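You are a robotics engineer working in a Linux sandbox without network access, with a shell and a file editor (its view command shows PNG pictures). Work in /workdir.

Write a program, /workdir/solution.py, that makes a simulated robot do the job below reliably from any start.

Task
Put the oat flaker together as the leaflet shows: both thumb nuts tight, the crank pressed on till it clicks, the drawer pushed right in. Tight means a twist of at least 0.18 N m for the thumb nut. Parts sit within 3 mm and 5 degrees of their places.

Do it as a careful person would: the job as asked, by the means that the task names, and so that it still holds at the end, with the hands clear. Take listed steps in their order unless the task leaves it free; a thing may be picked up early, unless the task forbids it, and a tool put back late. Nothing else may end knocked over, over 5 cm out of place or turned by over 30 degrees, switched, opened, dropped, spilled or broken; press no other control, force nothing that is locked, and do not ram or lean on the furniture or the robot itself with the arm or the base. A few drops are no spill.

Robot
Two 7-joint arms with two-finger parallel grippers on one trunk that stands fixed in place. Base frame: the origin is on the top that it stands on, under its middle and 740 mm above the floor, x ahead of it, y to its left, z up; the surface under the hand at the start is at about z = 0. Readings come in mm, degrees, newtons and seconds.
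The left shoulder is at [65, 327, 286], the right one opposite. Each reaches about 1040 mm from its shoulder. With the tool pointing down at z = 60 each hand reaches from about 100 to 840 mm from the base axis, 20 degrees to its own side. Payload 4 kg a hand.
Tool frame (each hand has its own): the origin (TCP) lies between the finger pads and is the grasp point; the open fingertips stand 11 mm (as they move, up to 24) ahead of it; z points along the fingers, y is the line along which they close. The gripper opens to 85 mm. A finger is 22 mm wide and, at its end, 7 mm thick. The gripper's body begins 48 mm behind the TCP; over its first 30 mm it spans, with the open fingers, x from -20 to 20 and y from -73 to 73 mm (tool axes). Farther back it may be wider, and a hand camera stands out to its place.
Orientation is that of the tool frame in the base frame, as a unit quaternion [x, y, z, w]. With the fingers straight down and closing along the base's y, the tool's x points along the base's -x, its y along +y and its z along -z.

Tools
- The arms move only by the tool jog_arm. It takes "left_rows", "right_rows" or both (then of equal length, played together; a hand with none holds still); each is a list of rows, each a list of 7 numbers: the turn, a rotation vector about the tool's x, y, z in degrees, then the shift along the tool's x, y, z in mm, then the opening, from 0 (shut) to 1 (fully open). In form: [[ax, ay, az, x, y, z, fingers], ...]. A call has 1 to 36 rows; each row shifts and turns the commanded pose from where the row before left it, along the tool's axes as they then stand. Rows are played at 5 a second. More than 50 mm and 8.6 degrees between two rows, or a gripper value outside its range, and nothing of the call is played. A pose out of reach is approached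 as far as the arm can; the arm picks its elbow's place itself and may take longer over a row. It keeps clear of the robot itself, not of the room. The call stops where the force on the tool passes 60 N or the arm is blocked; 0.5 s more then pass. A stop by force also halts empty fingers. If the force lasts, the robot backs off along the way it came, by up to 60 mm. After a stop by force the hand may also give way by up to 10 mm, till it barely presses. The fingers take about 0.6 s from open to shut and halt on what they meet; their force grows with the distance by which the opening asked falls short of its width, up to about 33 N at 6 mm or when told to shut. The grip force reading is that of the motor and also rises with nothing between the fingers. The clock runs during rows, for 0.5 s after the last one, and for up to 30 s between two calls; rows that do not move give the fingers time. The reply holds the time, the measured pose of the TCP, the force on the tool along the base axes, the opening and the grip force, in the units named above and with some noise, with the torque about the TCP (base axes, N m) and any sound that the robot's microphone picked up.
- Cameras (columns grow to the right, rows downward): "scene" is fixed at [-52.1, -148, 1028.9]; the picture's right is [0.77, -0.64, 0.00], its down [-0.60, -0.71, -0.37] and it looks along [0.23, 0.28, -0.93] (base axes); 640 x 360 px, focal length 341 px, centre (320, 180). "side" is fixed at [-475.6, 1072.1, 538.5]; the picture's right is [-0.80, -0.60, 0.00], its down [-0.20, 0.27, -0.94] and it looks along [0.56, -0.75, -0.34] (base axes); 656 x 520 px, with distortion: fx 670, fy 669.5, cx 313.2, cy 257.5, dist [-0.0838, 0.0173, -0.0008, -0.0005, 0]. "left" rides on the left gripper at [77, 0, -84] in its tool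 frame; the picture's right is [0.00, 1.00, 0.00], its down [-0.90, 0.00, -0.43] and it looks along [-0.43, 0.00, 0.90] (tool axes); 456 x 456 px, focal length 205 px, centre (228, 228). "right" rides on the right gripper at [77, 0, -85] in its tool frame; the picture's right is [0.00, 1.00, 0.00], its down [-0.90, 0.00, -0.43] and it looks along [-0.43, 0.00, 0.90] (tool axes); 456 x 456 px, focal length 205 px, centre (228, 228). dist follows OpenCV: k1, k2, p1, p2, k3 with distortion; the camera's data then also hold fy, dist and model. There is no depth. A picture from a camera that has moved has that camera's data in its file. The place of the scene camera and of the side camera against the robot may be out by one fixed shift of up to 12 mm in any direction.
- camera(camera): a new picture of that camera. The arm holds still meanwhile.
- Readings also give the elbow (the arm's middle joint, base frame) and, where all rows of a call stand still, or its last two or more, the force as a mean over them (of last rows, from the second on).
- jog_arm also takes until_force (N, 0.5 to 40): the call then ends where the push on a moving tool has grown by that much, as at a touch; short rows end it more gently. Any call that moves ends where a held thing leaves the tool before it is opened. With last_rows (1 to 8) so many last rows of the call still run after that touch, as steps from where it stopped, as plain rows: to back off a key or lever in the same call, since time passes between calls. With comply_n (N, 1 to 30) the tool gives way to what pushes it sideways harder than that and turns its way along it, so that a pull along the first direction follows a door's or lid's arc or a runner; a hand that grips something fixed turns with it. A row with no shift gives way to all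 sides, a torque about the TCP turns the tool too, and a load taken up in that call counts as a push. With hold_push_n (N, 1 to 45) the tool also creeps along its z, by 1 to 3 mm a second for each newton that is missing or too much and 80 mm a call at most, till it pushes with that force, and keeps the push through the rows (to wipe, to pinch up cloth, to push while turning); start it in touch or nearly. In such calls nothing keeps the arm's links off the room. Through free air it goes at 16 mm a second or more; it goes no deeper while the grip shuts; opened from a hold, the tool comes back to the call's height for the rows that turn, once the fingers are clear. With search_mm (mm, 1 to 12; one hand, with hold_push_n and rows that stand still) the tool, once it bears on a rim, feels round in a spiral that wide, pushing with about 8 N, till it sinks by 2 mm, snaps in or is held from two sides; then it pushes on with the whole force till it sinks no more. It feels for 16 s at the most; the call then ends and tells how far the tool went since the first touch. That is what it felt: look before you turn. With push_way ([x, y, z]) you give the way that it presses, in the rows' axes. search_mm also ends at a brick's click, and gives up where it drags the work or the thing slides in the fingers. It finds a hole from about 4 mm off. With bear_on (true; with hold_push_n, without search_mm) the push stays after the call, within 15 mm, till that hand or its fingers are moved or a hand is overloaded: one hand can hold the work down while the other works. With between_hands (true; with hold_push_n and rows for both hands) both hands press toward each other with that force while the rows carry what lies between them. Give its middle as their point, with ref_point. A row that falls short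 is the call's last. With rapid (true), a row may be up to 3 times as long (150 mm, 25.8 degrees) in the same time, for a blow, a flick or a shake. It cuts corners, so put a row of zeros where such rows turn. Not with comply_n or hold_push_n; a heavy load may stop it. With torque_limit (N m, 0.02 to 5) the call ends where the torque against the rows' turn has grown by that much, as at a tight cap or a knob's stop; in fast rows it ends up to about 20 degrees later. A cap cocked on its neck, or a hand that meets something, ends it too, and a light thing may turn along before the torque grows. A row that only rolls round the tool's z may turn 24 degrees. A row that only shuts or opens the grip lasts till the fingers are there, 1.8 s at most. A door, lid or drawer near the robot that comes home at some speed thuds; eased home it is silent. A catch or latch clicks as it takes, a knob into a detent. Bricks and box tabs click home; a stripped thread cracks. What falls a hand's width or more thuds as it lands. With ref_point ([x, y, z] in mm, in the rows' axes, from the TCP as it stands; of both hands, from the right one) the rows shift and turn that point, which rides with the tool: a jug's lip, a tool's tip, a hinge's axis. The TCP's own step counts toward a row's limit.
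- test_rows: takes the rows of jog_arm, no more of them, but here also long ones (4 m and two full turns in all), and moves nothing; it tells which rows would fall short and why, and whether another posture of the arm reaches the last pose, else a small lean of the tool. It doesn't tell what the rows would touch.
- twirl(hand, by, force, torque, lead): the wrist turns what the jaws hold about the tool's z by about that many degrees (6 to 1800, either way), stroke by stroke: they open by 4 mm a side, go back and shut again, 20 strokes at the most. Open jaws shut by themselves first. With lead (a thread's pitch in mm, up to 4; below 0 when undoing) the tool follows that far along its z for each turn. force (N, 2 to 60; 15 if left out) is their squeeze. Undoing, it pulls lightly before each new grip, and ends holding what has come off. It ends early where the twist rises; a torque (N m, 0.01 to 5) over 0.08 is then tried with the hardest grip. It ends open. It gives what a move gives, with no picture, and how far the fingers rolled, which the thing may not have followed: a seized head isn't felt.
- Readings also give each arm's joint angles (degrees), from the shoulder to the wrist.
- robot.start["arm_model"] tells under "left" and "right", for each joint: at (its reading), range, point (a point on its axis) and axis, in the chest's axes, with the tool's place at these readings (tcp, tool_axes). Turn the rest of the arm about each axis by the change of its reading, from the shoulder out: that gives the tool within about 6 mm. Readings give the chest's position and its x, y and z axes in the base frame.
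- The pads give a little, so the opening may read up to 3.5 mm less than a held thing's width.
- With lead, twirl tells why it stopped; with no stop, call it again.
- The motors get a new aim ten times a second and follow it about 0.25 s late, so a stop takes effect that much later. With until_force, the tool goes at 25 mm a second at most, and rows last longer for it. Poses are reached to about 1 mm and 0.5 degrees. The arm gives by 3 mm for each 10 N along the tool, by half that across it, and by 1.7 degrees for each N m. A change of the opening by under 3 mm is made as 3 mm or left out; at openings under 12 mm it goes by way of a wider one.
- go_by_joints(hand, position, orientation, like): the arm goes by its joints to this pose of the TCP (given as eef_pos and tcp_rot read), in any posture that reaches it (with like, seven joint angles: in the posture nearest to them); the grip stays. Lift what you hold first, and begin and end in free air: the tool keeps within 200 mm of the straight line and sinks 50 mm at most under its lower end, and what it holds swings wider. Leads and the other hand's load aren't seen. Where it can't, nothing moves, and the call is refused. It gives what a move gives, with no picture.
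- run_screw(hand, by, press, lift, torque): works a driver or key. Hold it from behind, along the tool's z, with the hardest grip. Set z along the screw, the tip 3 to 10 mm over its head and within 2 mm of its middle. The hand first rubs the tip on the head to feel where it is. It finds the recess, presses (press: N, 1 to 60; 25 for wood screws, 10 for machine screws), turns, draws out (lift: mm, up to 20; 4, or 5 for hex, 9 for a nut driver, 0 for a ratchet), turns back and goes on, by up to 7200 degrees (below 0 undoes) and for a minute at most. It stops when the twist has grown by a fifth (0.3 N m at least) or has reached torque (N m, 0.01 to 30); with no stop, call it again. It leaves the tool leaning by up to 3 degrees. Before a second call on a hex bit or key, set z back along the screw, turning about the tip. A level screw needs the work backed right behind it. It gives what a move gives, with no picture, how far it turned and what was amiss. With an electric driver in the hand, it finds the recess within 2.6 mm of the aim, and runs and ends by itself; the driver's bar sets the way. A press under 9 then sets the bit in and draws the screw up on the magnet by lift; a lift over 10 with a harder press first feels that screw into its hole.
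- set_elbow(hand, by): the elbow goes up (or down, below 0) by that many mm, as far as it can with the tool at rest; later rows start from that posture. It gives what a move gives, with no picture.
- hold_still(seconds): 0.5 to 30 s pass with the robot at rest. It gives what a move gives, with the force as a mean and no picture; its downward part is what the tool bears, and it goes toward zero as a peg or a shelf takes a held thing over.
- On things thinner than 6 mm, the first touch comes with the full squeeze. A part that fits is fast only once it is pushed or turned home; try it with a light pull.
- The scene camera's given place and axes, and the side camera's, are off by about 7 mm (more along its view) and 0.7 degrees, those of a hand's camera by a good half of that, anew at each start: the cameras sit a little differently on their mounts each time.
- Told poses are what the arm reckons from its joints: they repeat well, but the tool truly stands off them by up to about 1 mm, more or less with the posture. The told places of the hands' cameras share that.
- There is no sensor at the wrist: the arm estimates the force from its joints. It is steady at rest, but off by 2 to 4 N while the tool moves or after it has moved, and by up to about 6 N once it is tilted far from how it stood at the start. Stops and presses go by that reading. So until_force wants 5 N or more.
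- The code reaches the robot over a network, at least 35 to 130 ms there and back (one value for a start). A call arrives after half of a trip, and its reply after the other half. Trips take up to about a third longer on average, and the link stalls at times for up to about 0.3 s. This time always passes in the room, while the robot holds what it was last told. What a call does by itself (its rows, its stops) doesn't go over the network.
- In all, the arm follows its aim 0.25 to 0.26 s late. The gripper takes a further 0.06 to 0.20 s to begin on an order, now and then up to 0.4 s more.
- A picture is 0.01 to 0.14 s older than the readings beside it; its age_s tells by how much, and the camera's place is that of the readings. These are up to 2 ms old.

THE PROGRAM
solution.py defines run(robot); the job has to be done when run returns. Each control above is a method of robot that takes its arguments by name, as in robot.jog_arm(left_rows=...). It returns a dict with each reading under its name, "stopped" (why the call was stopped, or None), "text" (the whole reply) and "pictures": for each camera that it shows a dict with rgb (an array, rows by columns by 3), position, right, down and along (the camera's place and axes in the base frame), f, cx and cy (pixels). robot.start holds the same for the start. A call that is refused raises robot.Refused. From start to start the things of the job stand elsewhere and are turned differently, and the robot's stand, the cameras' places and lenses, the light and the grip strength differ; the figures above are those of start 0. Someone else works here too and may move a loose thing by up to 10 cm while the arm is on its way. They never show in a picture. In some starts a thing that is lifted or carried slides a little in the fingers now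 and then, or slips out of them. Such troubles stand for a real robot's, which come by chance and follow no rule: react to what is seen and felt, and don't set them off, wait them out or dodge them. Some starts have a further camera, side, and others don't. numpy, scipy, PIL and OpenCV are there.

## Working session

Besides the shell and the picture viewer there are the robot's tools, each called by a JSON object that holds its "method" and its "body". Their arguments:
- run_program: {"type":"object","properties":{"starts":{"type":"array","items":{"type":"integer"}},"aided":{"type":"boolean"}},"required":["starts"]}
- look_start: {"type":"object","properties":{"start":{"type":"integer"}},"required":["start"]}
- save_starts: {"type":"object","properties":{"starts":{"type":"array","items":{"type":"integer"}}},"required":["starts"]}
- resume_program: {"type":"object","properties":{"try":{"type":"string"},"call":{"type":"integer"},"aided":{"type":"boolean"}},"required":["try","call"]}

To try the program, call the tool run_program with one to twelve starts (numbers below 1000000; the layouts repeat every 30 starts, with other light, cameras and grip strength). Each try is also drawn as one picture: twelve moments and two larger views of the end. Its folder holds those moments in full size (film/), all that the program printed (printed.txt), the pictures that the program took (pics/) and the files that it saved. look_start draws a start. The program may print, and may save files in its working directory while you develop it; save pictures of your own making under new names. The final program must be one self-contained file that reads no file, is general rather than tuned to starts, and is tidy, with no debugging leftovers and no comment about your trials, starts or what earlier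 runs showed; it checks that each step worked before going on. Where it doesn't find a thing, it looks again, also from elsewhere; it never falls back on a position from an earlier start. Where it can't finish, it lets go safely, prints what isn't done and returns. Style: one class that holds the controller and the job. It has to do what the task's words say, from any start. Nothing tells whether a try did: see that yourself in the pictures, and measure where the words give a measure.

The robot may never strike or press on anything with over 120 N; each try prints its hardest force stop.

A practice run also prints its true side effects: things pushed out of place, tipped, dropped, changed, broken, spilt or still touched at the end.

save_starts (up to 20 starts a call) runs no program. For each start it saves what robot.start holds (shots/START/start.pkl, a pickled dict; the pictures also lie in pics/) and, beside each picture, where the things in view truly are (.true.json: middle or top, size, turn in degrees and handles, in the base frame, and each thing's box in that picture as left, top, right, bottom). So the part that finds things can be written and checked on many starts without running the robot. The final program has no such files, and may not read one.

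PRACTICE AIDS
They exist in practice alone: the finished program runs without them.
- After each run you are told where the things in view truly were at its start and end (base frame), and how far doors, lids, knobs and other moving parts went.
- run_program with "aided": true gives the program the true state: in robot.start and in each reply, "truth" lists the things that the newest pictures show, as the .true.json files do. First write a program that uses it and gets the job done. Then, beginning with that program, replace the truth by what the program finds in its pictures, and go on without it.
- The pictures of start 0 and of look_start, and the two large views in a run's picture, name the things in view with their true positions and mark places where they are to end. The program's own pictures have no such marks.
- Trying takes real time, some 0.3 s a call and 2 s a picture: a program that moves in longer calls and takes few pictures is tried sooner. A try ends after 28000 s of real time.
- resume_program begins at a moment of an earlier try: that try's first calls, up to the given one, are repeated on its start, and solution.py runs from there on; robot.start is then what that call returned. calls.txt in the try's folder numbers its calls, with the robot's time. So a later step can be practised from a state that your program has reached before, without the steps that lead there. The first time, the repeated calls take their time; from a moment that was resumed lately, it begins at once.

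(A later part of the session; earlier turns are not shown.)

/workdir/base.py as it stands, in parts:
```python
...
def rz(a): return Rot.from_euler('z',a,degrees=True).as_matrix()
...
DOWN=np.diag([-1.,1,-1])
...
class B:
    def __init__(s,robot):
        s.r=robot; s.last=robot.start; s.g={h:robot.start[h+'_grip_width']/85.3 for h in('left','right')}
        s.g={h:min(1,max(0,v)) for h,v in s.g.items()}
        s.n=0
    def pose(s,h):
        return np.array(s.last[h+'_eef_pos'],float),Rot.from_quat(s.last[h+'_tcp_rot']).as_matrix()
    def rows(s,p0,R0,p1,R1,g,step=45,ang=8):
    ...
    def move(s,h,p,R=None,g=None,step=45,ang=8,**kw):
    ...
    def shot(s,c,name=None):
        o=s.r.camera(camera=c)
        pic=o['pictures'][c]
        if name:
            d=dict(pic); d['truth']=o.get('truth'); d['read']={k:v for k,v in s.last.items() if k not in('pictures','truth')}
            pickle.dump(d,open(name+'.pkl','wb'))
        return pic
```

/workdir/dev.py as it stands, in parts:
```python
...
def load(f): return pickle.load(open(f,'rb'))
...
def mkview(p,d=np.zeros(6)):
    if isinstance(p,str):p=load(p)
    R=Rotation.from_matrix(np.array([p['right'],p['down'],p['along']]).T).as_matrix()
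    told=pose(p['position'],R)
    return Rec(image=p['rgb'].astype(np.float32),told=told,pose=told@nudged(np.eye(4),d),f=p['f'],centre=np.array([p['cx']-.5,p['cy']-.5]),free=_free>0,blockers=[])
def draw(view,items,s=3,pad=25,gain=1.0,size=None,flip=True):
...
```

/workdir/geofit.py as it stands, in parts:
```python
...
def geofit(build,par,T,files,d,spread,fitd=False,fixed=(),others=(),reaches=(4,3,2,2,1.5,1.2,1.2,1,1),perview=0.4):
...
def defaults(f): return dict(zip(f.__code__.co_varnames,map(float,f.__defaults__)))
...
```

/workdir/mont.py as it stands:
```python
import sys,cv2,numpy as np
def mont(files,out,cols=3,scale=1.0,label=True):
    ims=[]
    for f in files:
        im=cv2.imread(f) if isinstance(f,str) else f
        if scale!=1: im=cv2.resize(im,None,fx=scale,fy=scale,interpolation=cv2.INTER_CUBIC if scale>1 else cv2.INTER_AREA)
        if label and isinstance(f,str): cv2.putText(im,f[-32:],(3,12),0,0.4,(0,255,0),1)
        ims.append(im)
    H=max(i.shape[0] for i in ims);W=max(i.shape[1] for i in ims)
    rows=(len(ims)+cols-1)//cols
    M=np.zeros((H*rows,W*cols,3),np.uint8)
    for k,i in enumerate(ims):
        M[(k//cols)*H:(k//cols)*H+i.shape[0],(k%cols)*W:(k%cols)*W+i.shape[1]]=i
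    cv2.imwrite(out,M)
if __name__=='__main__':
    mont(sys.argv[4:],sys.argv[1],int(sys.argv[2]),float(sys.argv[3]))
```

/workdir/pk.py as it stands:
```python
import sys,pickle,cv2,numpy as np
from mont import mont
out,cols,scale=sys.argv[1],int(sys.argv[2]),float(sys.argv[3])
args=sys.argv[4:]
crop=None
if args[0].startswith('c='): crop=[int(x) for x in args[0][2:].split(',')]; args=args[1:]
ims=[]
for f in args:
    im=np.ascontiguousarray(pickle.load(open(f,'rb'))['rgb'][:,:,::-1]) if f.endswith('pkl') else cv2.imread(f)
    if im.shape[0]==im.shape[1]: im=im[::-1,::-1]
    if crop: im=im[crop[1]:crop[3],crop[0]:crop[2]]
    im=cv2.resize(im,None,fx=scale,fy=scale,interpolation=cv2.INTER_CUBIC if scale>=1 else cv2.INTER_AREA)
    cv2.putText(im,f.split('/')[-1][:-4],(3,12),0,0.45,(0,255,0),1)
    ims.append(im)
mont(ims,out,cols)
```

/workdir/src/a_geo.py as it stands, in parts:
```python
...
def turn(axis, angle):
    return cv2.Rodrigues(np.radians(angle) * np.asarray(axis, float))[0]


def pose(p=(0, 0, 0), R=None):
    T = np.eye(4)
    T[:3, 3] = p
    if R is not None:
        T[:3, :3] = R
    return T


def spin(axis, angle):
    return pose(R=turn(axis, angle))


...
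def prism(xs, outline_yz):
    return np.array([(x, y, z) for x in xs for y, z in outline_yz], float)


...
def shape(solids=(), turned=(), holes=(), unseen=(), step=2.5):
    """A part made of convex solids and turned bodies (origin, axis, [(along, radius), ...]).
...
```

View /workdir/tmp/a.png

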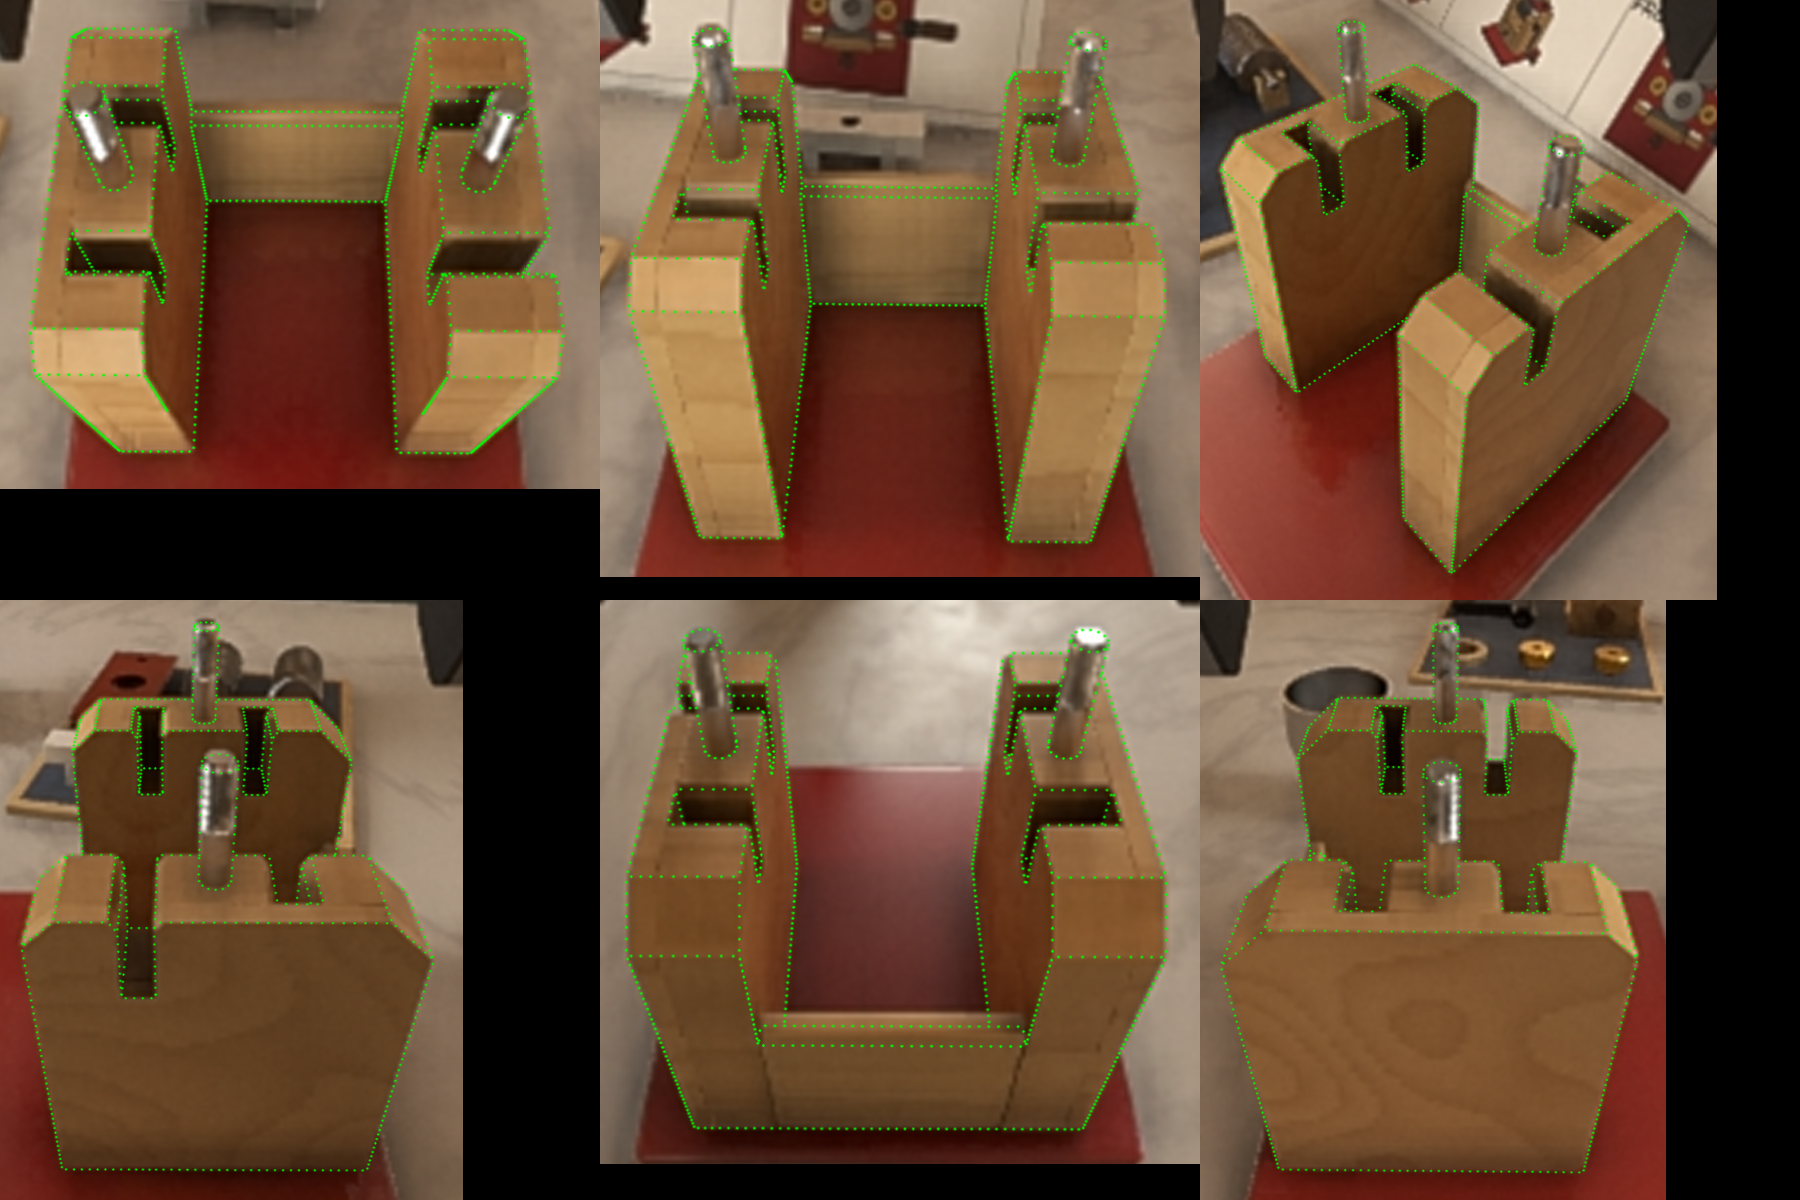

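```bash
cd /workdir; cat > geofit2.py <<'E'
from geofit import *
R='runs/005_start3/'; dr=np.load('tmp/d3.npy')[1]; dl=np.load('tmp/d3l.npy')
T=pose((320,99.2,0),turn(Z,-78.3));files=sorted(glob.glob(R+'fr_*.pkl'))
par=defaults(frame);par.update(wz=72,wy=46,yf=-45,yb=51,s0=14.3,s1=22.7,l0=0.6)
F,TF,dl=geofit(frame,par,T,files,dl,[5,5,2,.3,.3,3],True,fixed=('top','xo','sx','xi','xm','cf','cb'),reaches=(3,2,1.5,1.2,1,1))
def long_roller(h=31.5,r=18,e0=-49.5,e1=78.5,c0=60,c1=63,cr=7,sr=4):
    return shape(turned=[((0,0,0),X,[(e0,sr),(-h,sr),(-h,r),(h,r),(h,sr),(c0,sr),(c0,cr),(c1,cr),(c1,sr),(e1,sr)])],step=2)
def block(w=9,L=34,t=12,lw=8,y0=14.5,y1=22.5,tp=1.5,th=4,hr=4.5,lz=18):
    return shape([box((-w,w),(-L,L),(0,t))]+[prism((-lw,lw),[(s*y0,0),(s*y1,0),(s*y1,th-lz),(s*(y1-tp),-lz),(s*(y0+tp),-lz),(s*y0,th-lz)]) for s in(-1,1)],holes=[((0,0,t),Z,hr)],step=2)
def cover(a=57,b=26,t=6,hx=42,hr=4.5,cr=13):
    return shape([box((-a,a),(-b,b),(0,t))],holes=[((hx,0,t),Z,hr),((-hx,0,t),Z,hr),((0,0,t),Z,cr)],step=2)
def drawer(a=31,b=47.5,h=46,t=5,fl=4,kz=23,k0=9,k1=20,kr=10):
    return shape([box((-a,a),(-b,b),(0,fl)),box((-a,t-a),(-b,b),(0,h)),box((a-t,a),(-b,b),(0,h)),box((-a,a),(-b,t-b),(0,h)),box((-a,a),(b-t,b),(0,h))],turned=[((0,-b,kz),-Y,[(0,4),(k0,4),(k0,kr),(k1,kr)])])
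def nut(r=14,h=17,hr=4.2,z0=0): return shape(turned=[((0,0,0),Z,[(z0,r),(h,r)])],holes=[((0,0,h),Z,hr)],step=1.5)
def crank(hl=22,hr=10,br=4.5,a0=17,a1=23,aw=6,al=66,rad=60,g0=23,g1=66,gr=11,gc=4,ge=6):
    return shape([box((a0,a1),(-aw,aw),(-al,0))],turned=[((0,0,0),X,[(0,hr),(hl,hr)]),((0,0,-rad),X,[(g0,ge),(g0+gc,gr),(g1-gc,gr),(g1,ge)])],holes=[((0,0,0),X,br)],step=1.5)
def hopper(r=29,ri=27.5,z1=48,z2=14,r2=17,fr=19,f0=8,f1=11,sr=12):
    return shape(turned=[((0,0,0),Z,[(0,sr),(f0,sr),(f0,fr),(f1,fr),(f1,r2),(z2,r2),(z1,r),(78,r)])],holes=[((0,0,78),Z,ri)],step=2)
rb=sorted(glob.glob(R+'rb_*.pkl'));hb=sorted(glob.glob(R+'hb_*.pkl'));ho=sorted(glob.glob(R+'ho_*.pkl'))
sp=[3,3,1,.3,.3,2];ims=[]
f1,T1,_=geofit(long_roller,defaults(long_roller),pose((279,384,28),turn(Z,-90)),rb,dl,sp,reaches=(3,2,2,1.5,1.2,1),perview=.25)
ims+=[draw(mkview(rb[i],dl),[(f1,T1)],4,8,1.5,size=450) for i in(1,6)]
f2,T2,_=geofit(block,defaults(block),pose((233,259,26),turn(Z,-90)),rb+files[:3],dl,sp,reaches=(3,2,2,1.5,1.2,1),perview=.25)
ims+=[draw(mkview(rb[i],dl),[(f2,T2)],5,8,1.3,size=450) for i in(8,11)]
f3,T3,_=geofit(cover,defaults(cover),pose((218,372,18),turn(Z,-90)),rb,dl,sp,reaches=(3,2,2,1.5,1.2,1),perview=.25)
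Td=pose((269,-362,8),turn(Z,-177))@pose((0,10,0))
f4,T4,dr=geofit(drawer,defaults(drawer),Td,hb,dr,[3,3,.5,.3,.3,2],True,fixed=('a','h'),reaches=(6,4,3,2,2,1.5,1.2,1),perview=.25)
ims+=[draw(mkview(hb[i],dr),[(f4,T4)],4,8,1.5,size=450) for i in(0,12)]
f5,T5,_=geofit(nut,defaults(nut),pose((318,-250,8)),hb,dr,sp,fixed=('h',),reaches=(3,2,2,1.5,1.2,1),perview=.25)
ims+=[draw(mkview(hb[i],dr),[(f5,T5)],6,8,1.5,size=450) for i in(3,)]
Tc=pose((370,-360,19),turn(Z,-92))@spin(X,90)@pose((-33,0,30))
Tc=pose((339,-327,18.5),turn(Z,-87))@spin(X,90)
f6,T6,_=geofit(crank,defaults(crank),Tc,hb,dr,[3,3,1,1,1,2],reaches=(4,3,2,2,1.5,1.2,1),perview=.25)
ims+=[draw(mkview(hb[i],dr),[(f6,T6)],5,8,2.5,size=450) for i in(1,6,11)]
f7,T7,_=geofit(hopper,defaults(hopper),pose((407,-40,0)),ho,dr,sp,reaches=(4,3,2,2,1.5,1.2,1),perview=.25)
ims+=[draw(mkview(ho[i],dr),[(f7,T7)],4,8,1.2,size=450) for i in(1,3)]
np.save('tmp/d3.npy',[dl,dr])
mont(ims,'tmp/a.png',4)
E
python geofit2.py
```

```text
frame pos [320.15  99.15  -0.29] rot [  0.13  -0.09 -78.33] d [ 4.11 -0.95 -7.15 -0.01 -0.15 -0.16] medres 0.19 V [0.14 0.15 0.21 0.03 0.03 0.02]
   {'yf': '-45.01', 'yb': '50.92', 's0': '14.33', 's1': '22.72', 'sb': '96.33', 'l0': '0.23', 'l1': '1.98', 'ld': '3.27', 'st': '154.56', 'bz': '14.70', 'wy': '45.02', 'wz': '74.07'}
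long_roller pos [279.04 382.92  27.53] rot [ -0.57  -0.58 -89.47] d [ 4.11 -0.95 -7.15 -0.01 -0.15 -0.16] medres 0.26 V [0.14 0.19 0.11 0.02 0.01 0.02]
   {'h': '30.45', 'r': '18.07', 'e0': '-49.35', 'e1': '77.02', 'c0': '58.83', 'c1': '61.83', 'cr': '7.16', 'sr': '3.26'}
block pos [233.58 259.47  25.07] rot [  0.15  -0.08 -89.47] d [ 4.11 -0.95 -7.15 -0.01 -0.15 -0.16] medres 0.12 V [0.13 0.09 0.11 0.01 0.01 0.01]
   {'w': '9.04', 'L': '34.02', 't': '12.03', 'lw': '6.87', 'y0': '14.68', 'y1': '22.34', 'tp': '0.19', 'th': '3.62?', 'hr': '4.41', 'lz': '17.15'}
cover pos [217.65 372.41  17.86] rot [  0.52  -0.6  -89.47] d [ 4.11 -0.95 -7.15 -0.01 -0.15 -0.16] medres 0.17 V [0.16 0.14 0.19 0.01 0.01 0.01]
   {'a': '57.18', 'b': '26.05', 't': '5.52', 'hx': '42.07', 'hr': '4.34', 'cr': '13.19'}
drawer pos [ 269.59 -372.86    7.72] rot [   0.24   -0.29 -176.87] d [ 2.48  3.31 -7.51  0.07 -0.09  0.05] medres 0.22 V [0.28 0.22 0.21 0.02 0.02 0.01]
   {'b': '47.65', 't': '4.86', 'fl': '4.00?', 'kz': '27.38', 'k0': '9.87', 'k1': '19.63', 'kr': '8.62'}
nut pos [ 318.25 -249.17    7.78] rot [-0.23  0.05 -0.  ] d [ 2.48  3.31 -7.51  0.07 -0.09  0.05] medres 0.32 V [0.19 0.17 0.1  0.01 0.02 0.01]
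   {'r': '13.77', 'hr': '3.71', 'z0': '-1.42'}
crank pos [ 339.37 -329.21   19.2 ] rot [ 71.01 -67.3  -66.96] d [ 2.48  3.31 -7.51  0.07 -0.09  0.05] medres 0.41 V [0.15 0.15 0.12 0.01 0.01 0.01]
   {'hl': '22.08', 'hr': '10.61', 'br': '4.18', 'a0': '16.91', 'a1': '21.47', 'aw': '6.53', 'al': '64.58', 'rad': '59.75', 'g0': '19.22', 'g1': '66.12', 'gr': '11.62', 'gc': '4.82', 'ge': '4.88'}
hopper pos [407.1  -39.78   0.19] rot [ 0.31 -0.3   0.01] d [ 2.48  3.31 -7.51  0.07 -0.09  0.05] medres 0.23 V [0.18 0.18 0.34 0.01 0.01 0.  ]
   {'r': '27.26', 'ri': '27.27', 'z1': '44.01?', 'z2': '12.42', 'r2': '17.29', 'fr': '18.75', 'f0': '6.75', 'f1': '9.98', 'sr': '11.05?'}
```

View /workdir/tmp/a.png

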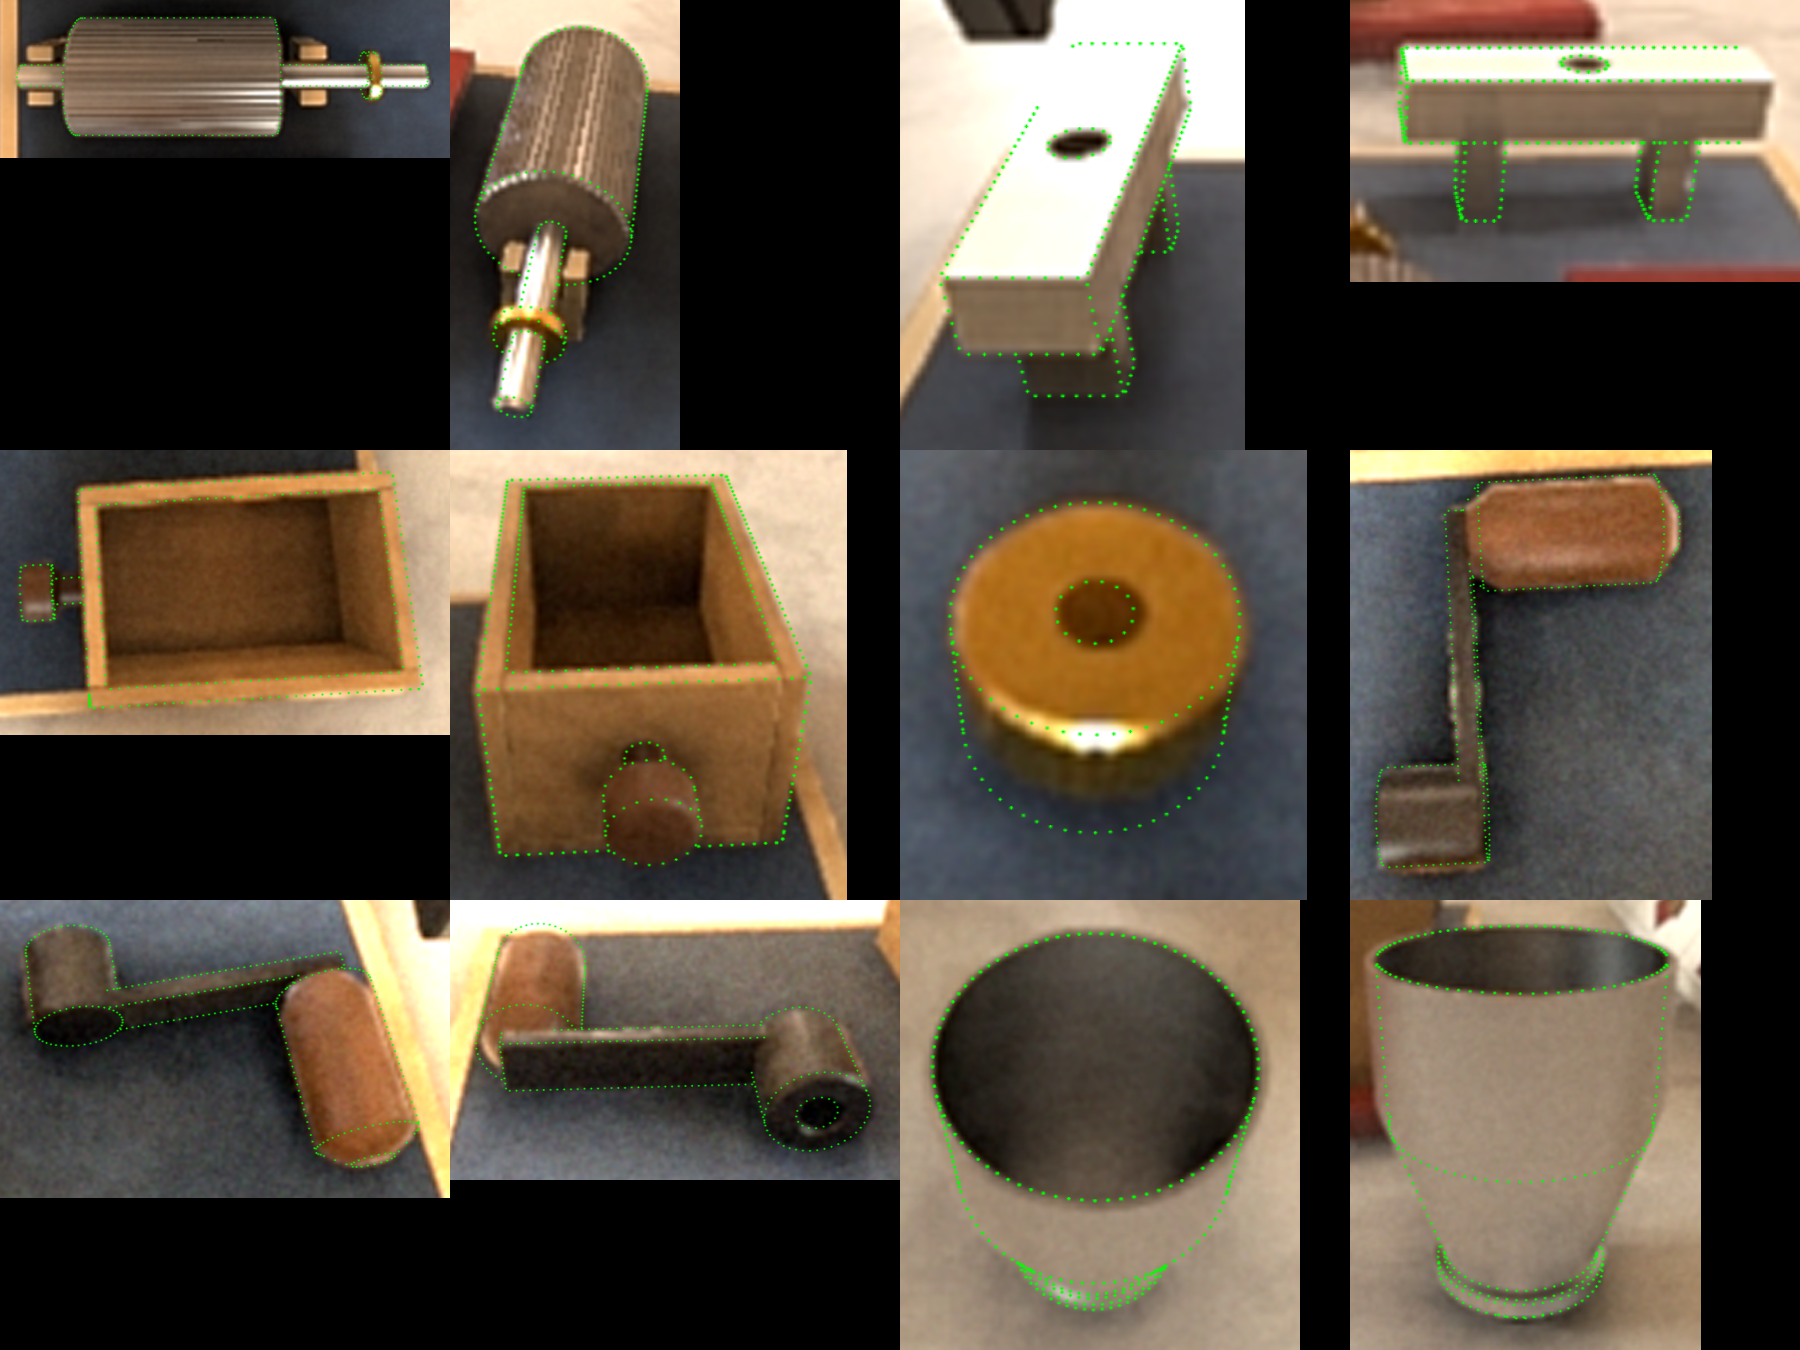

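```bash
cd /workdir
cat base.py > solution.py; cat >> solution.py <<'E'
def run(robot):
    b=B(robot)
    def P(o,tag,h='right'):
        R=Rot.from_quat(o[h+'_tcp_rot']).as_matrix()
        print(tag,o[h+'_eef_pos'],np.round(Rot.from_matrix(R@DOWN.T).as_rotvec(degrees=True),2),o[h+'_force'],o[h+'_grip_width'],o['clock'],o['stopped'] or ''); b.last=o
    def J(rows,tag,**k): o=robot.jog_arm(right_rows=rows,**k);P(o,tag);return o
    b.move('right',[420,-150,200],DOWN)
    for i in range(3): J([[0,0,0,0,0,0,1]],'zero')
    P(robot.hold_still(seconds=1),'hold')
    for i in range(5): J([[0,0,0,0,0.3,0,1]],'y+.3')
    for i in range(5): J([[0,0,0,0,-0.3,0,1]],'y-.3')
    for i in range(3): J([[0,0,0,-0.5,0,0,1]],'x+.5')
    for i in range(3): J([[0,0,0,0.5,0,0,1]],'x-.5')
    for i in range(2):
        J([[0,0,0,0,0,5,1]]*6,'down30');J([[0,0,0,0,0,-5,1]]*6,'up30')
    J([[0,0,0,0,0,10,1]]*3,'down30 uf',until_force=6);J([[0,0,0,0,0,-10,1]]*3,'up30 uf',until_force=6)
    for g in(1,.6,.3,0):
        b.move('right',[500,-170,40],DOWN,g)
        o=J([[0,0,0,0,0,2,g]]*25,f'touch {g}',until_force=6)
        P(robot.hold_still(seconds=.5),'hold')
        if g==1: print(o['text'][:400])
        b.shot('right',f'grip{g}')
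        b.move('right',[500,-170,40],DOWN,g)
    b.move('right',[450,-170,280],DOWN,1)
    o=robot.test_rows(right_rows=[[0,0,0,100,0,0,1],[0,0,-90,0,0,0,1]]);print(o)
    o=robot.test_rows(right_rows=[[0,0,0,280,-100,200,1],[0,0,90,0,0,0,1]]);print(o)
    o=robot.test_rows(right_rows=[[0,0,0,0,350,0,1]]);print(o)
    o=robot.test_rows(right_rows=[[0,0,120,0,0,0,1]]);print(o)
    for p,az,like in(([400,-250,280],-90,None),([350,-100,280],90,[35,15,0,100,0,65,80]),([300,-400,250],180,[-20,5,0,110,0,65,-20])):
        try:
            o=robot.go_by_joints(hand='right',position=p,orientation=list(Rot.from_matrix(rz(az)@DOWN).as_quat()),**({'like':like} if like else {}));P(o,'gbj');print(o['right_joint angles'],o['text'][:150].replace('\n','|'))
            o=J([[0,0,0,0,0,20,1]]*3,'down');print(o['right_joint angles'])
            o=J([[0,0,0,0,0,-20,1]]*3,'up');print(o['right_joint angles'])
        except robot.Refused as e: print('refused',e)
    print(o.keys())
E
```

```text
(no output)
```

{"method": "run_program", "body": {"starts": [3]}}

```text
start 3: the program ran to its end; ended at 81 s after 61 calls; force stops 0; side effects: none; picture: runs/006_start3/film.png
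truly, at the start (base frame, mm): oat flaker frame middle [300.0, 95.0, 78.0], turned -78.0 degrees; short roller middle [339.0, 383.0, 28.0], turned 0.0 degrees; long roller middle [279.0, 368.0, 28.0], turned 0.0 degrees; bearing block middle [233.0, 259.0, 23.0], turned -90.0 degrees; bearing block middle [454.0, 150.0, 15.0], turned -173.0 degrees; roller cover middle [218.0, 372.0, 21.0], turned -90.0 degrees; oat hopper middle [407.0, -40.0, 39.0], turned 121.0 degrees; oat drawer middle [269.0, -362.0, 31.0], turned -177.0 degrees; thumb nut middle [258.0, -253.0, 17.0], turned -87.0 degrees; thumb nut middle [318.0, -250.0, 17.0], turned -87.0 degrees; flaker crank middle [370.0, -360.0, 19.0], turned -92.0 degrees; oat flaker leaflet middle [587.0, 282.0, 133.0], turned -89.0 degrees; hopper board middle [322.0, -325.0, 9.0], turned -87.0 degrees; roller board middle [280.0, 338.0, 16.0], turned -90.0 degrees
truly, at the end (base frame, mm): oat flaker frame middle [300.0, 95.0, 78.0], turned -78.0 degrees; short roller middle [339.0, 383.0, 28.0], turned 0.0 degrees; long roller middle [279.0, 368.0, 28.0], turned 0.0 degrees; bearing block middle [233.0, 259.0, 23.0], turned -90.0 degrees; bearing block middle [454.0, 150.0, 15.0], turned -173.0 degrees; roller cover middle [218.0, 372.0, 21.0], turned -90.0 degrees; oat hopper middle [407.0, -40.0, 39.0], turned 121.0 degrees; oat drawer middle [269.0, -362.0, 31.0], turned -177.0 degrees; thumb nut middle [258.0, -253.0, 17.0], turned -87.0 degrees; thumb nut middle [318.0, -250.0, 17.0], turned -87.0 degrees; flaker crank middle [370.0, -360.0, 19.0], turned -92.0 degrees; hopper board middle [322.0, -325.0, 9.0], turned -87.0 degrees; oat flaker leaflet middle [587.0, 282.0, 133.0], turned -89.0 degrees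; roller board middle [280.0, 338.0, 16.0], turned -90.0 degrees
other arm; short by 75.0 mm and 0.0 degrees; no clear posture reaches the last pose from here; it does with the tool turned by [15.0, 0.0, 0.0] degrees about the base axes)', 'right hand would fall short': 'row 1 (row 1: the arm would meet the other arm; short by 75.0 mm and 0.0 degrees; no clear posture reaches the last pose from here; it does with the tool turned by [15.0, 0.0, 0.0] degrees about the base axes)', 'pictures': {}}
{'stopped': None, 'text': 'every row is in reach', 'every row is in reach': '', 'pictures': {}}
gbj [400.0, -250.0, 279.9] [ -0.     0.13 -90.  ] [-2.5, 0.3, -0.6] 85.2 59.5 
[12.6, 7.7, -0.4, 103.4, 0.0, 69.0, 77.1] clock: 59.5|left_eef_pos: [416.4, 195.5, 317.9]|left_tcp_rot: [-0.001, 1.0, -0.001, 0.001]|left_force: [-0.1, 0.1, 0.0]|left_ft_torque: [-0.04, -0.03,
down [399.8, -250.1, 219.2] [ -0.13   0.13 -89.84] [-1.8, -0.1, 1.4] 85.2 60.6 
[12.4, 11.7, -0.7, 110.9, 0.1, 57.6, 76.9]
up [399.3, -250.4, 280.6] [  0.13   0.13 -89.84] [-2.9, -0.2, -0.1] 85.2 61.8 
[12.1, 7.6, -0.9, 103.5, 0.0, 69.0, 77.0]
gbj [349.9, -100.5, 279.8] [ 0.    0.13 89.68] [-1.3, -1.4, 1.4] 85.2 67.5 
[-11.8, 52.2, -105.3, 98.6, 50.1, 96.7, 175.2] clock: 67.5|left_eef_pos: [416.4, 195.5, 317.8]|left_tcp_rot: [-0.001, 1.0, -0.001, 0.001]|left_force: [-0.2, 0.0, -0.1]|left_ft_torque: [-0.02, -0.03
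down [349.9, -100.1, 219.6] [-0.13  0.13 89.68] [-0.1, 0.1, -0.6] 85.2 68.6 
[-11.1, 56.3, -100.8, 105.9, 54.7, 90.1, 171.8]
up [349.9, -100.2, 280.6] [-0.13  0.13 90.16] [-1.0, 0.9, -0.8] 85.2 70.0 
[-11.9, 51.9, -105.1, 98.6, 49.8, 96.4, 175.9]
gbj [299.8, -400.2, 250.2] [  0.     0.   179.89] [-2.6, -0.6, -0.5] 85.2 78.8 
[4.5, -4.7, 19.6, 122.1, 1.8, 62.4, 14.1] clock: 78.8|left_eef_pos: [416.4, 195.5, 317.8]|left_tcp_rot: [-0.001, 1.0, -0.001, 0.001]|left_force: [0.1, -0.1, 0.0]|left_ft_torque: [-0.03, 0.03, 
down [300.0, -400.2, 189.8] [  0.18   0.   179.89] [-2.0, 1.0, 0.4] 85.2 80.0 
[3.5, 1.5, 20.6, 129.8, -0.6, 48.9, 17.5]
up [299.4, -399.9, 250.6] [ -0.18   0.   179.89] [0.1, 0.6, -1.0] 85.2 81.1 
[4.2, -4.9, 19.3, 122.2, 1.8, 62.3, 14.2]
dict_keys(['stopped', 'text', 'clock', 'left_eef_pos', 'left_tcp_rot', 'left_force', 'left_ft_torque', 'left_grip_width', 'left_grasp_force', 'left_joint angles', 'left_elbow', 'right_eef_pos', 'right_tcp_rot', 'right_force', 'right_ft_torque', 'right_grip_width', 'right_grasp_force', 'right_joint angles', 'right_elbow', "right joints allow a turn about the tool's z of", 'chest position', 'chest axes', 'pictures'])
```

```bash
cd /workdir; head -62 runs/006_start3/printed.txt | cut -c1-260
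```

```text
move right [ 420 -150  200] err [-0.3 -0.3  0. ] [0.1 0.  0. ] F [-1.7, -0.8, 0.3] w 85.2 t 1.4 [-7.4, 27.1, -48.1, 102.8, 23.1, 60.5, 130.7]
zero [419.7, -150.2, 200.1] [0. 0. 0.] [-1.6, -0.4, -0.5] 85.2 2.1 
zero [419.7, -150.2, 200.1] [0. 0. 0.] [-1.7, -0.4, -0.5] 85.2 2.9 
zero [419.7, -150.2, 200.1] [0. 0. 0.] [-1.6, -0.4, -0.5] 85.2 3.6 
hold [419.7, -150.2, 200.1] [0. 0. 0.] [-1.6, -0.4, -0.4] 85.2 5.2 
y+.3 [419.7, -150.2, 200.1] [0. 0. 0.] [-1.6, -0.4, -0.5] 85.2 6.0 
y+.3 [419.8, -149.3, 200.1] [0. 0. 0.] [-1.1, -0.6, 0.0] 85.2 6.7 
y+.3 [419.8, -149.4, 200.0] [0. 0. 0.] [-1.1, -0.6, 0.0] 85.2 7.5 
y+.3 [419.9, -149.4, 200.0] [0. 0. 0.] [-1.2, -0.5, -0.1] 85.2 8.2 
y+.3 [419.8, -149.4, 200.0] [0. 0. 0.] [-1.2, -0.6, -0.1] 85.2 9.0 
y-.3 [419.9, -149.4, 200.0] [0. 0. 0.] [-1.2, -0.6, 0.0] 85.2 9.8 
y-.3 [419.8, -149.4, 200.0] [0. 0. 0.] [-1.2, -0.6, 0.0] 85.2 10.5 
y-.3 [419.8, -149.4, 200.0] [0. 0. 0.] [-1.2, -0.6, -0.1] 85.2 11.3 
y-.3 [419.8, -150.3, 199.8] [0. 0. 0.] [-1.3, -0.2, 0.5] 85.2 12.1 
y-.3 [419.8, -150.2, 199.9] [0. 0. 0.] [-1.3, -0.1, 0.5] 85.2 12.8 
x+.5 [421.0, -150.4, 199.9] [0. 0. 0.] [-1.3, -0.7, 0.3] 85.2 13.6 
x+.5 [420.9, -150.4, 199.8] [0. 0. 0.] [-1.2, -0.8, 0.3] 85.2 14.3 
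x+.5 [421.8, -150.3, 199.9] [0. 0. 0.] [-1.3, -0.8, 0.3] 85.2 15.1 
x-.5 [420.6, -150.3, 199.7] [0. 0. 0.] [-1.1, -1.5, 0.7] 85.2 15.8 
x-.5 [420.7, -150.4, 199.8] [0. 0. 0.] [-1.0, -1.4, 0.7] 85.2 16.6 
x-.5 [419.9, -150.3, 199.9] [0. 0. 0.] [-0.7, -1.5, -0.5] 85.2 17.4 
down30 [420.3, -150.5, 170.0] [0. 0. 0.] [-0.7, -1.4, 0.9] 85.2 19.1 
up30 [419.8, -150.6, 199.5] [0. 0. 0.] [-1.5, 0.3, -0.4] 85.2 20.9 
down30 [420.0, -150.2, 169.8] [0.   0.   0.11] [-1.6, -0.4, 0.9] 85.2 22.7 
up30 [420.2, -150.0, 200.2] [0. 0. 0.] [0.6, 0.9, -1.8] 85.2 24.4 
down30 uf [419.7, -150.0, 169.9] [0.   0.   0.11] [-0.6, 0.2, 1.9] 85.2 26.2 
up30 uf [419.7, -149.9, 200.0] [0. 0. 0.] [-1.2, -1.0, -0.6] 85.2 27.9 
move right [ 500 -170   40] err [ 0.4  0.1 -1. ] [0.  0.1 0. ] F [-1.8, 0.1, 0.5] w 85.2 t 29.6 [-2.7, 48.1, -36.0, 100.3, 38.4, 44.6, 127.3]
touch 1 [500.7, -169.6, 10.8] [0. 0. 0.] [-2.9, 0.0, 0.8] 85.2 33.7 stopped in row 18 (right hand): the force on the tool changed by as much as was asked; the commanded pose now lies on the row's line, as far along as the tool got
hold [500.7, -169.6, 10.8] [0. 0. 0.] [-2.9, 0.3, 0.2] 85.2 34.8 
clock: 33.7
left_eef_pos: [416.4, 195.5, 317.8]
left_tcp_rot: [-0.001, 1.0, -0.001, 0.001]
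left_force: [-0.1, 0.1, 0.1]
left_ft_torque: [-0.03, -0.03, 0.0]
left_grip_width: 85.2
left_grasp_force: 0.1
left_joint angles: [-26.2, 20.7, -64.6, 91.7, 18.9, 79.6, 139.6]
left_elbow: [183.8, 401.1, 681.9]
right_eef_pos: [500.7, -169.6, 10.8]
right_tcp_rot: [0.0, 1.0, 0.0, 0.0]
right_force: [-2.9, 0.0, 0.8
move right [ 500 -170   40] err [ 0.4 -0.7  0.5] [ 0.  -0.1  0. ] F [-0.3, 0.2, 0.5] w 85.2 t 35.6 [-2.8, 47.8, -36.1, 100.6, 38.6, 44.5, 127.1]
move right [ 500 -170   40] err [-0.4  0.4 -0.2] [ 0.  -0.1  0. ] F [0.3, -1.4, -0.1] w 51.1 t 36.9 [-2.7, 47.9, -36.1, 100.6, 38.6, 44.5, 127.0]
touch 0.6 [499.3, -169.4, 20.7] [0. 0. 0.] [-0.7, 0.0, -0.1] 51.1 40.0 stopped in row 13 (right hand): the force on the tool changed by as much as was asked; the commanded pose now lies on the row's line, as far along as the tool got
hold [499.3, -169.4, 20.7] [ 0.   -0.11  0.  ] [-0.7, 0.0, -0.5] 51.1 41.0 
move right [ 500 -170   40] err [-0.1 -0.8 -0.1] [0.  0.2 0. ] F [-1.3, -0.8, -0.3] w 51.1 t 41.9 [-3.0, 48.1, -36.4, 100.3, 38.5, 45.0, 127.3]
move right [ 500 -170   40] err [-0.2  0.4 -0.3] [-0.1  0.3  0. ] F [-1.4, -1.2, -0.5] w 25.2 t 43.1 [-3.0, 48.2, -36.5, 100.2, 38.5, 45.0, 127.3]
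touch 0.3 [500.7, -169.5, 24.1] [ 0.   -0.11  0.  ] [-1.8, 0.6, 2.0] 25.2 45.8 stopped in row 11 (right hand): the force on the tool changed by as much as was asked; the commanded pose now lies on the row's line, as far along as the tool got
hold [500.7, -169.6, 24.1] [ 0.   -0.11  0.  ] [-1.8, 0.5, 1.4] 25.2 46.9 
move right [ 500 -170   40] err [-0.7 -0.4 -0.1] [-0.1 -0.2  0. ] F [-2.4, -0.3, 0.3] w 25.2 t 47.7 [-2.9, 47.8, -36.3, 100.9, 38.9, 44.3, 126.7]
move right [ 500 -170   40] err [ 0.  -0.1  0. ] [-0.1  0.3  0. ] F [-1.9, 0.2, -0.1] w 0.0 t 49.0 [-3.1, 48.2, -36.6, 100.2, 38.5, 45.1, 127.3]
touch 0 [500.3, -169.7, 23.9] [0.11 0.34 0.  ] [-0.5, -0.5, 1.4] 0.0 51.6 stopped in row 10 (right hand): the force on the tool changed by as much as was asked; the commanded pose now lies on the row's line, as far along as the tool got
hold [500.4, -169.8, 23.9] [0.11 0.34 0.  ] [-0.2, -0.4, 1.1] 0.0 52.6 
move right [ 500 -170   40] err [-0.4 -0.1  0.4] [0.5 0.2 0. ] F [-2.3, 1.0, 1.3] w 0.0 t 53.4 [-2.7, 48.1, -36.4, 100.2, 38.8, 45.3, 126.8]
move right [ 450 -170  280] err [-1.1 -1.1 -0.3] [-0.3 -0.3 -0.1] F [-0.2, -1.0, -0.3] w 85.2 t 55.4 [-13.8, 24.6, -52.4, 90.7, 20.0, 74.2, 138.6]
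{'stopped': None, 'text': 'every row is in reach', 'every row is in reach': '', 'pictures': {}}
{'stopped': None, 'text': 'right hand would fall short: row 1, 2 (row 1: joint 4 at its end (1 is at the shoulder); short by 76.0 mm and 0.0 degrees; no clear posture reaches the last pose from here; it does with the tool turned by [0.0, 30.0, 0.0] degrees abo
{'stopped': None, 'text': 'right hand would fall short: row 1 (row 1: the arm would meet the other arm; short by 75.0 mm and 0.0 degrees; no clear posture reaches the last pose from here; it does with the tool turned by [15.0, 0.0, 0.0] degrees about the base 
{'stopped': None, 'text': 'every row is in reach', 'every row is in reach': '', 'pictures': {}}
gbj [400.0, -250.0, 279.9] [ -0.     0.13 -90.  ] [-2.5, 0.3, -0.6] 85.2 59.5 
[12.6, 7.7, -0.4, 103.4, 0.0, 69.0, 77.1] clock: 59.5|left_eef_pos: [416.4, 195.5, 317.9]|left_tcp_rot: [-0.001, 1.0, -0.001, 0.001]|left_force: [-0.1, 0.1, 0.0]|left_ft_torque: [-0.04, -0.03,
```

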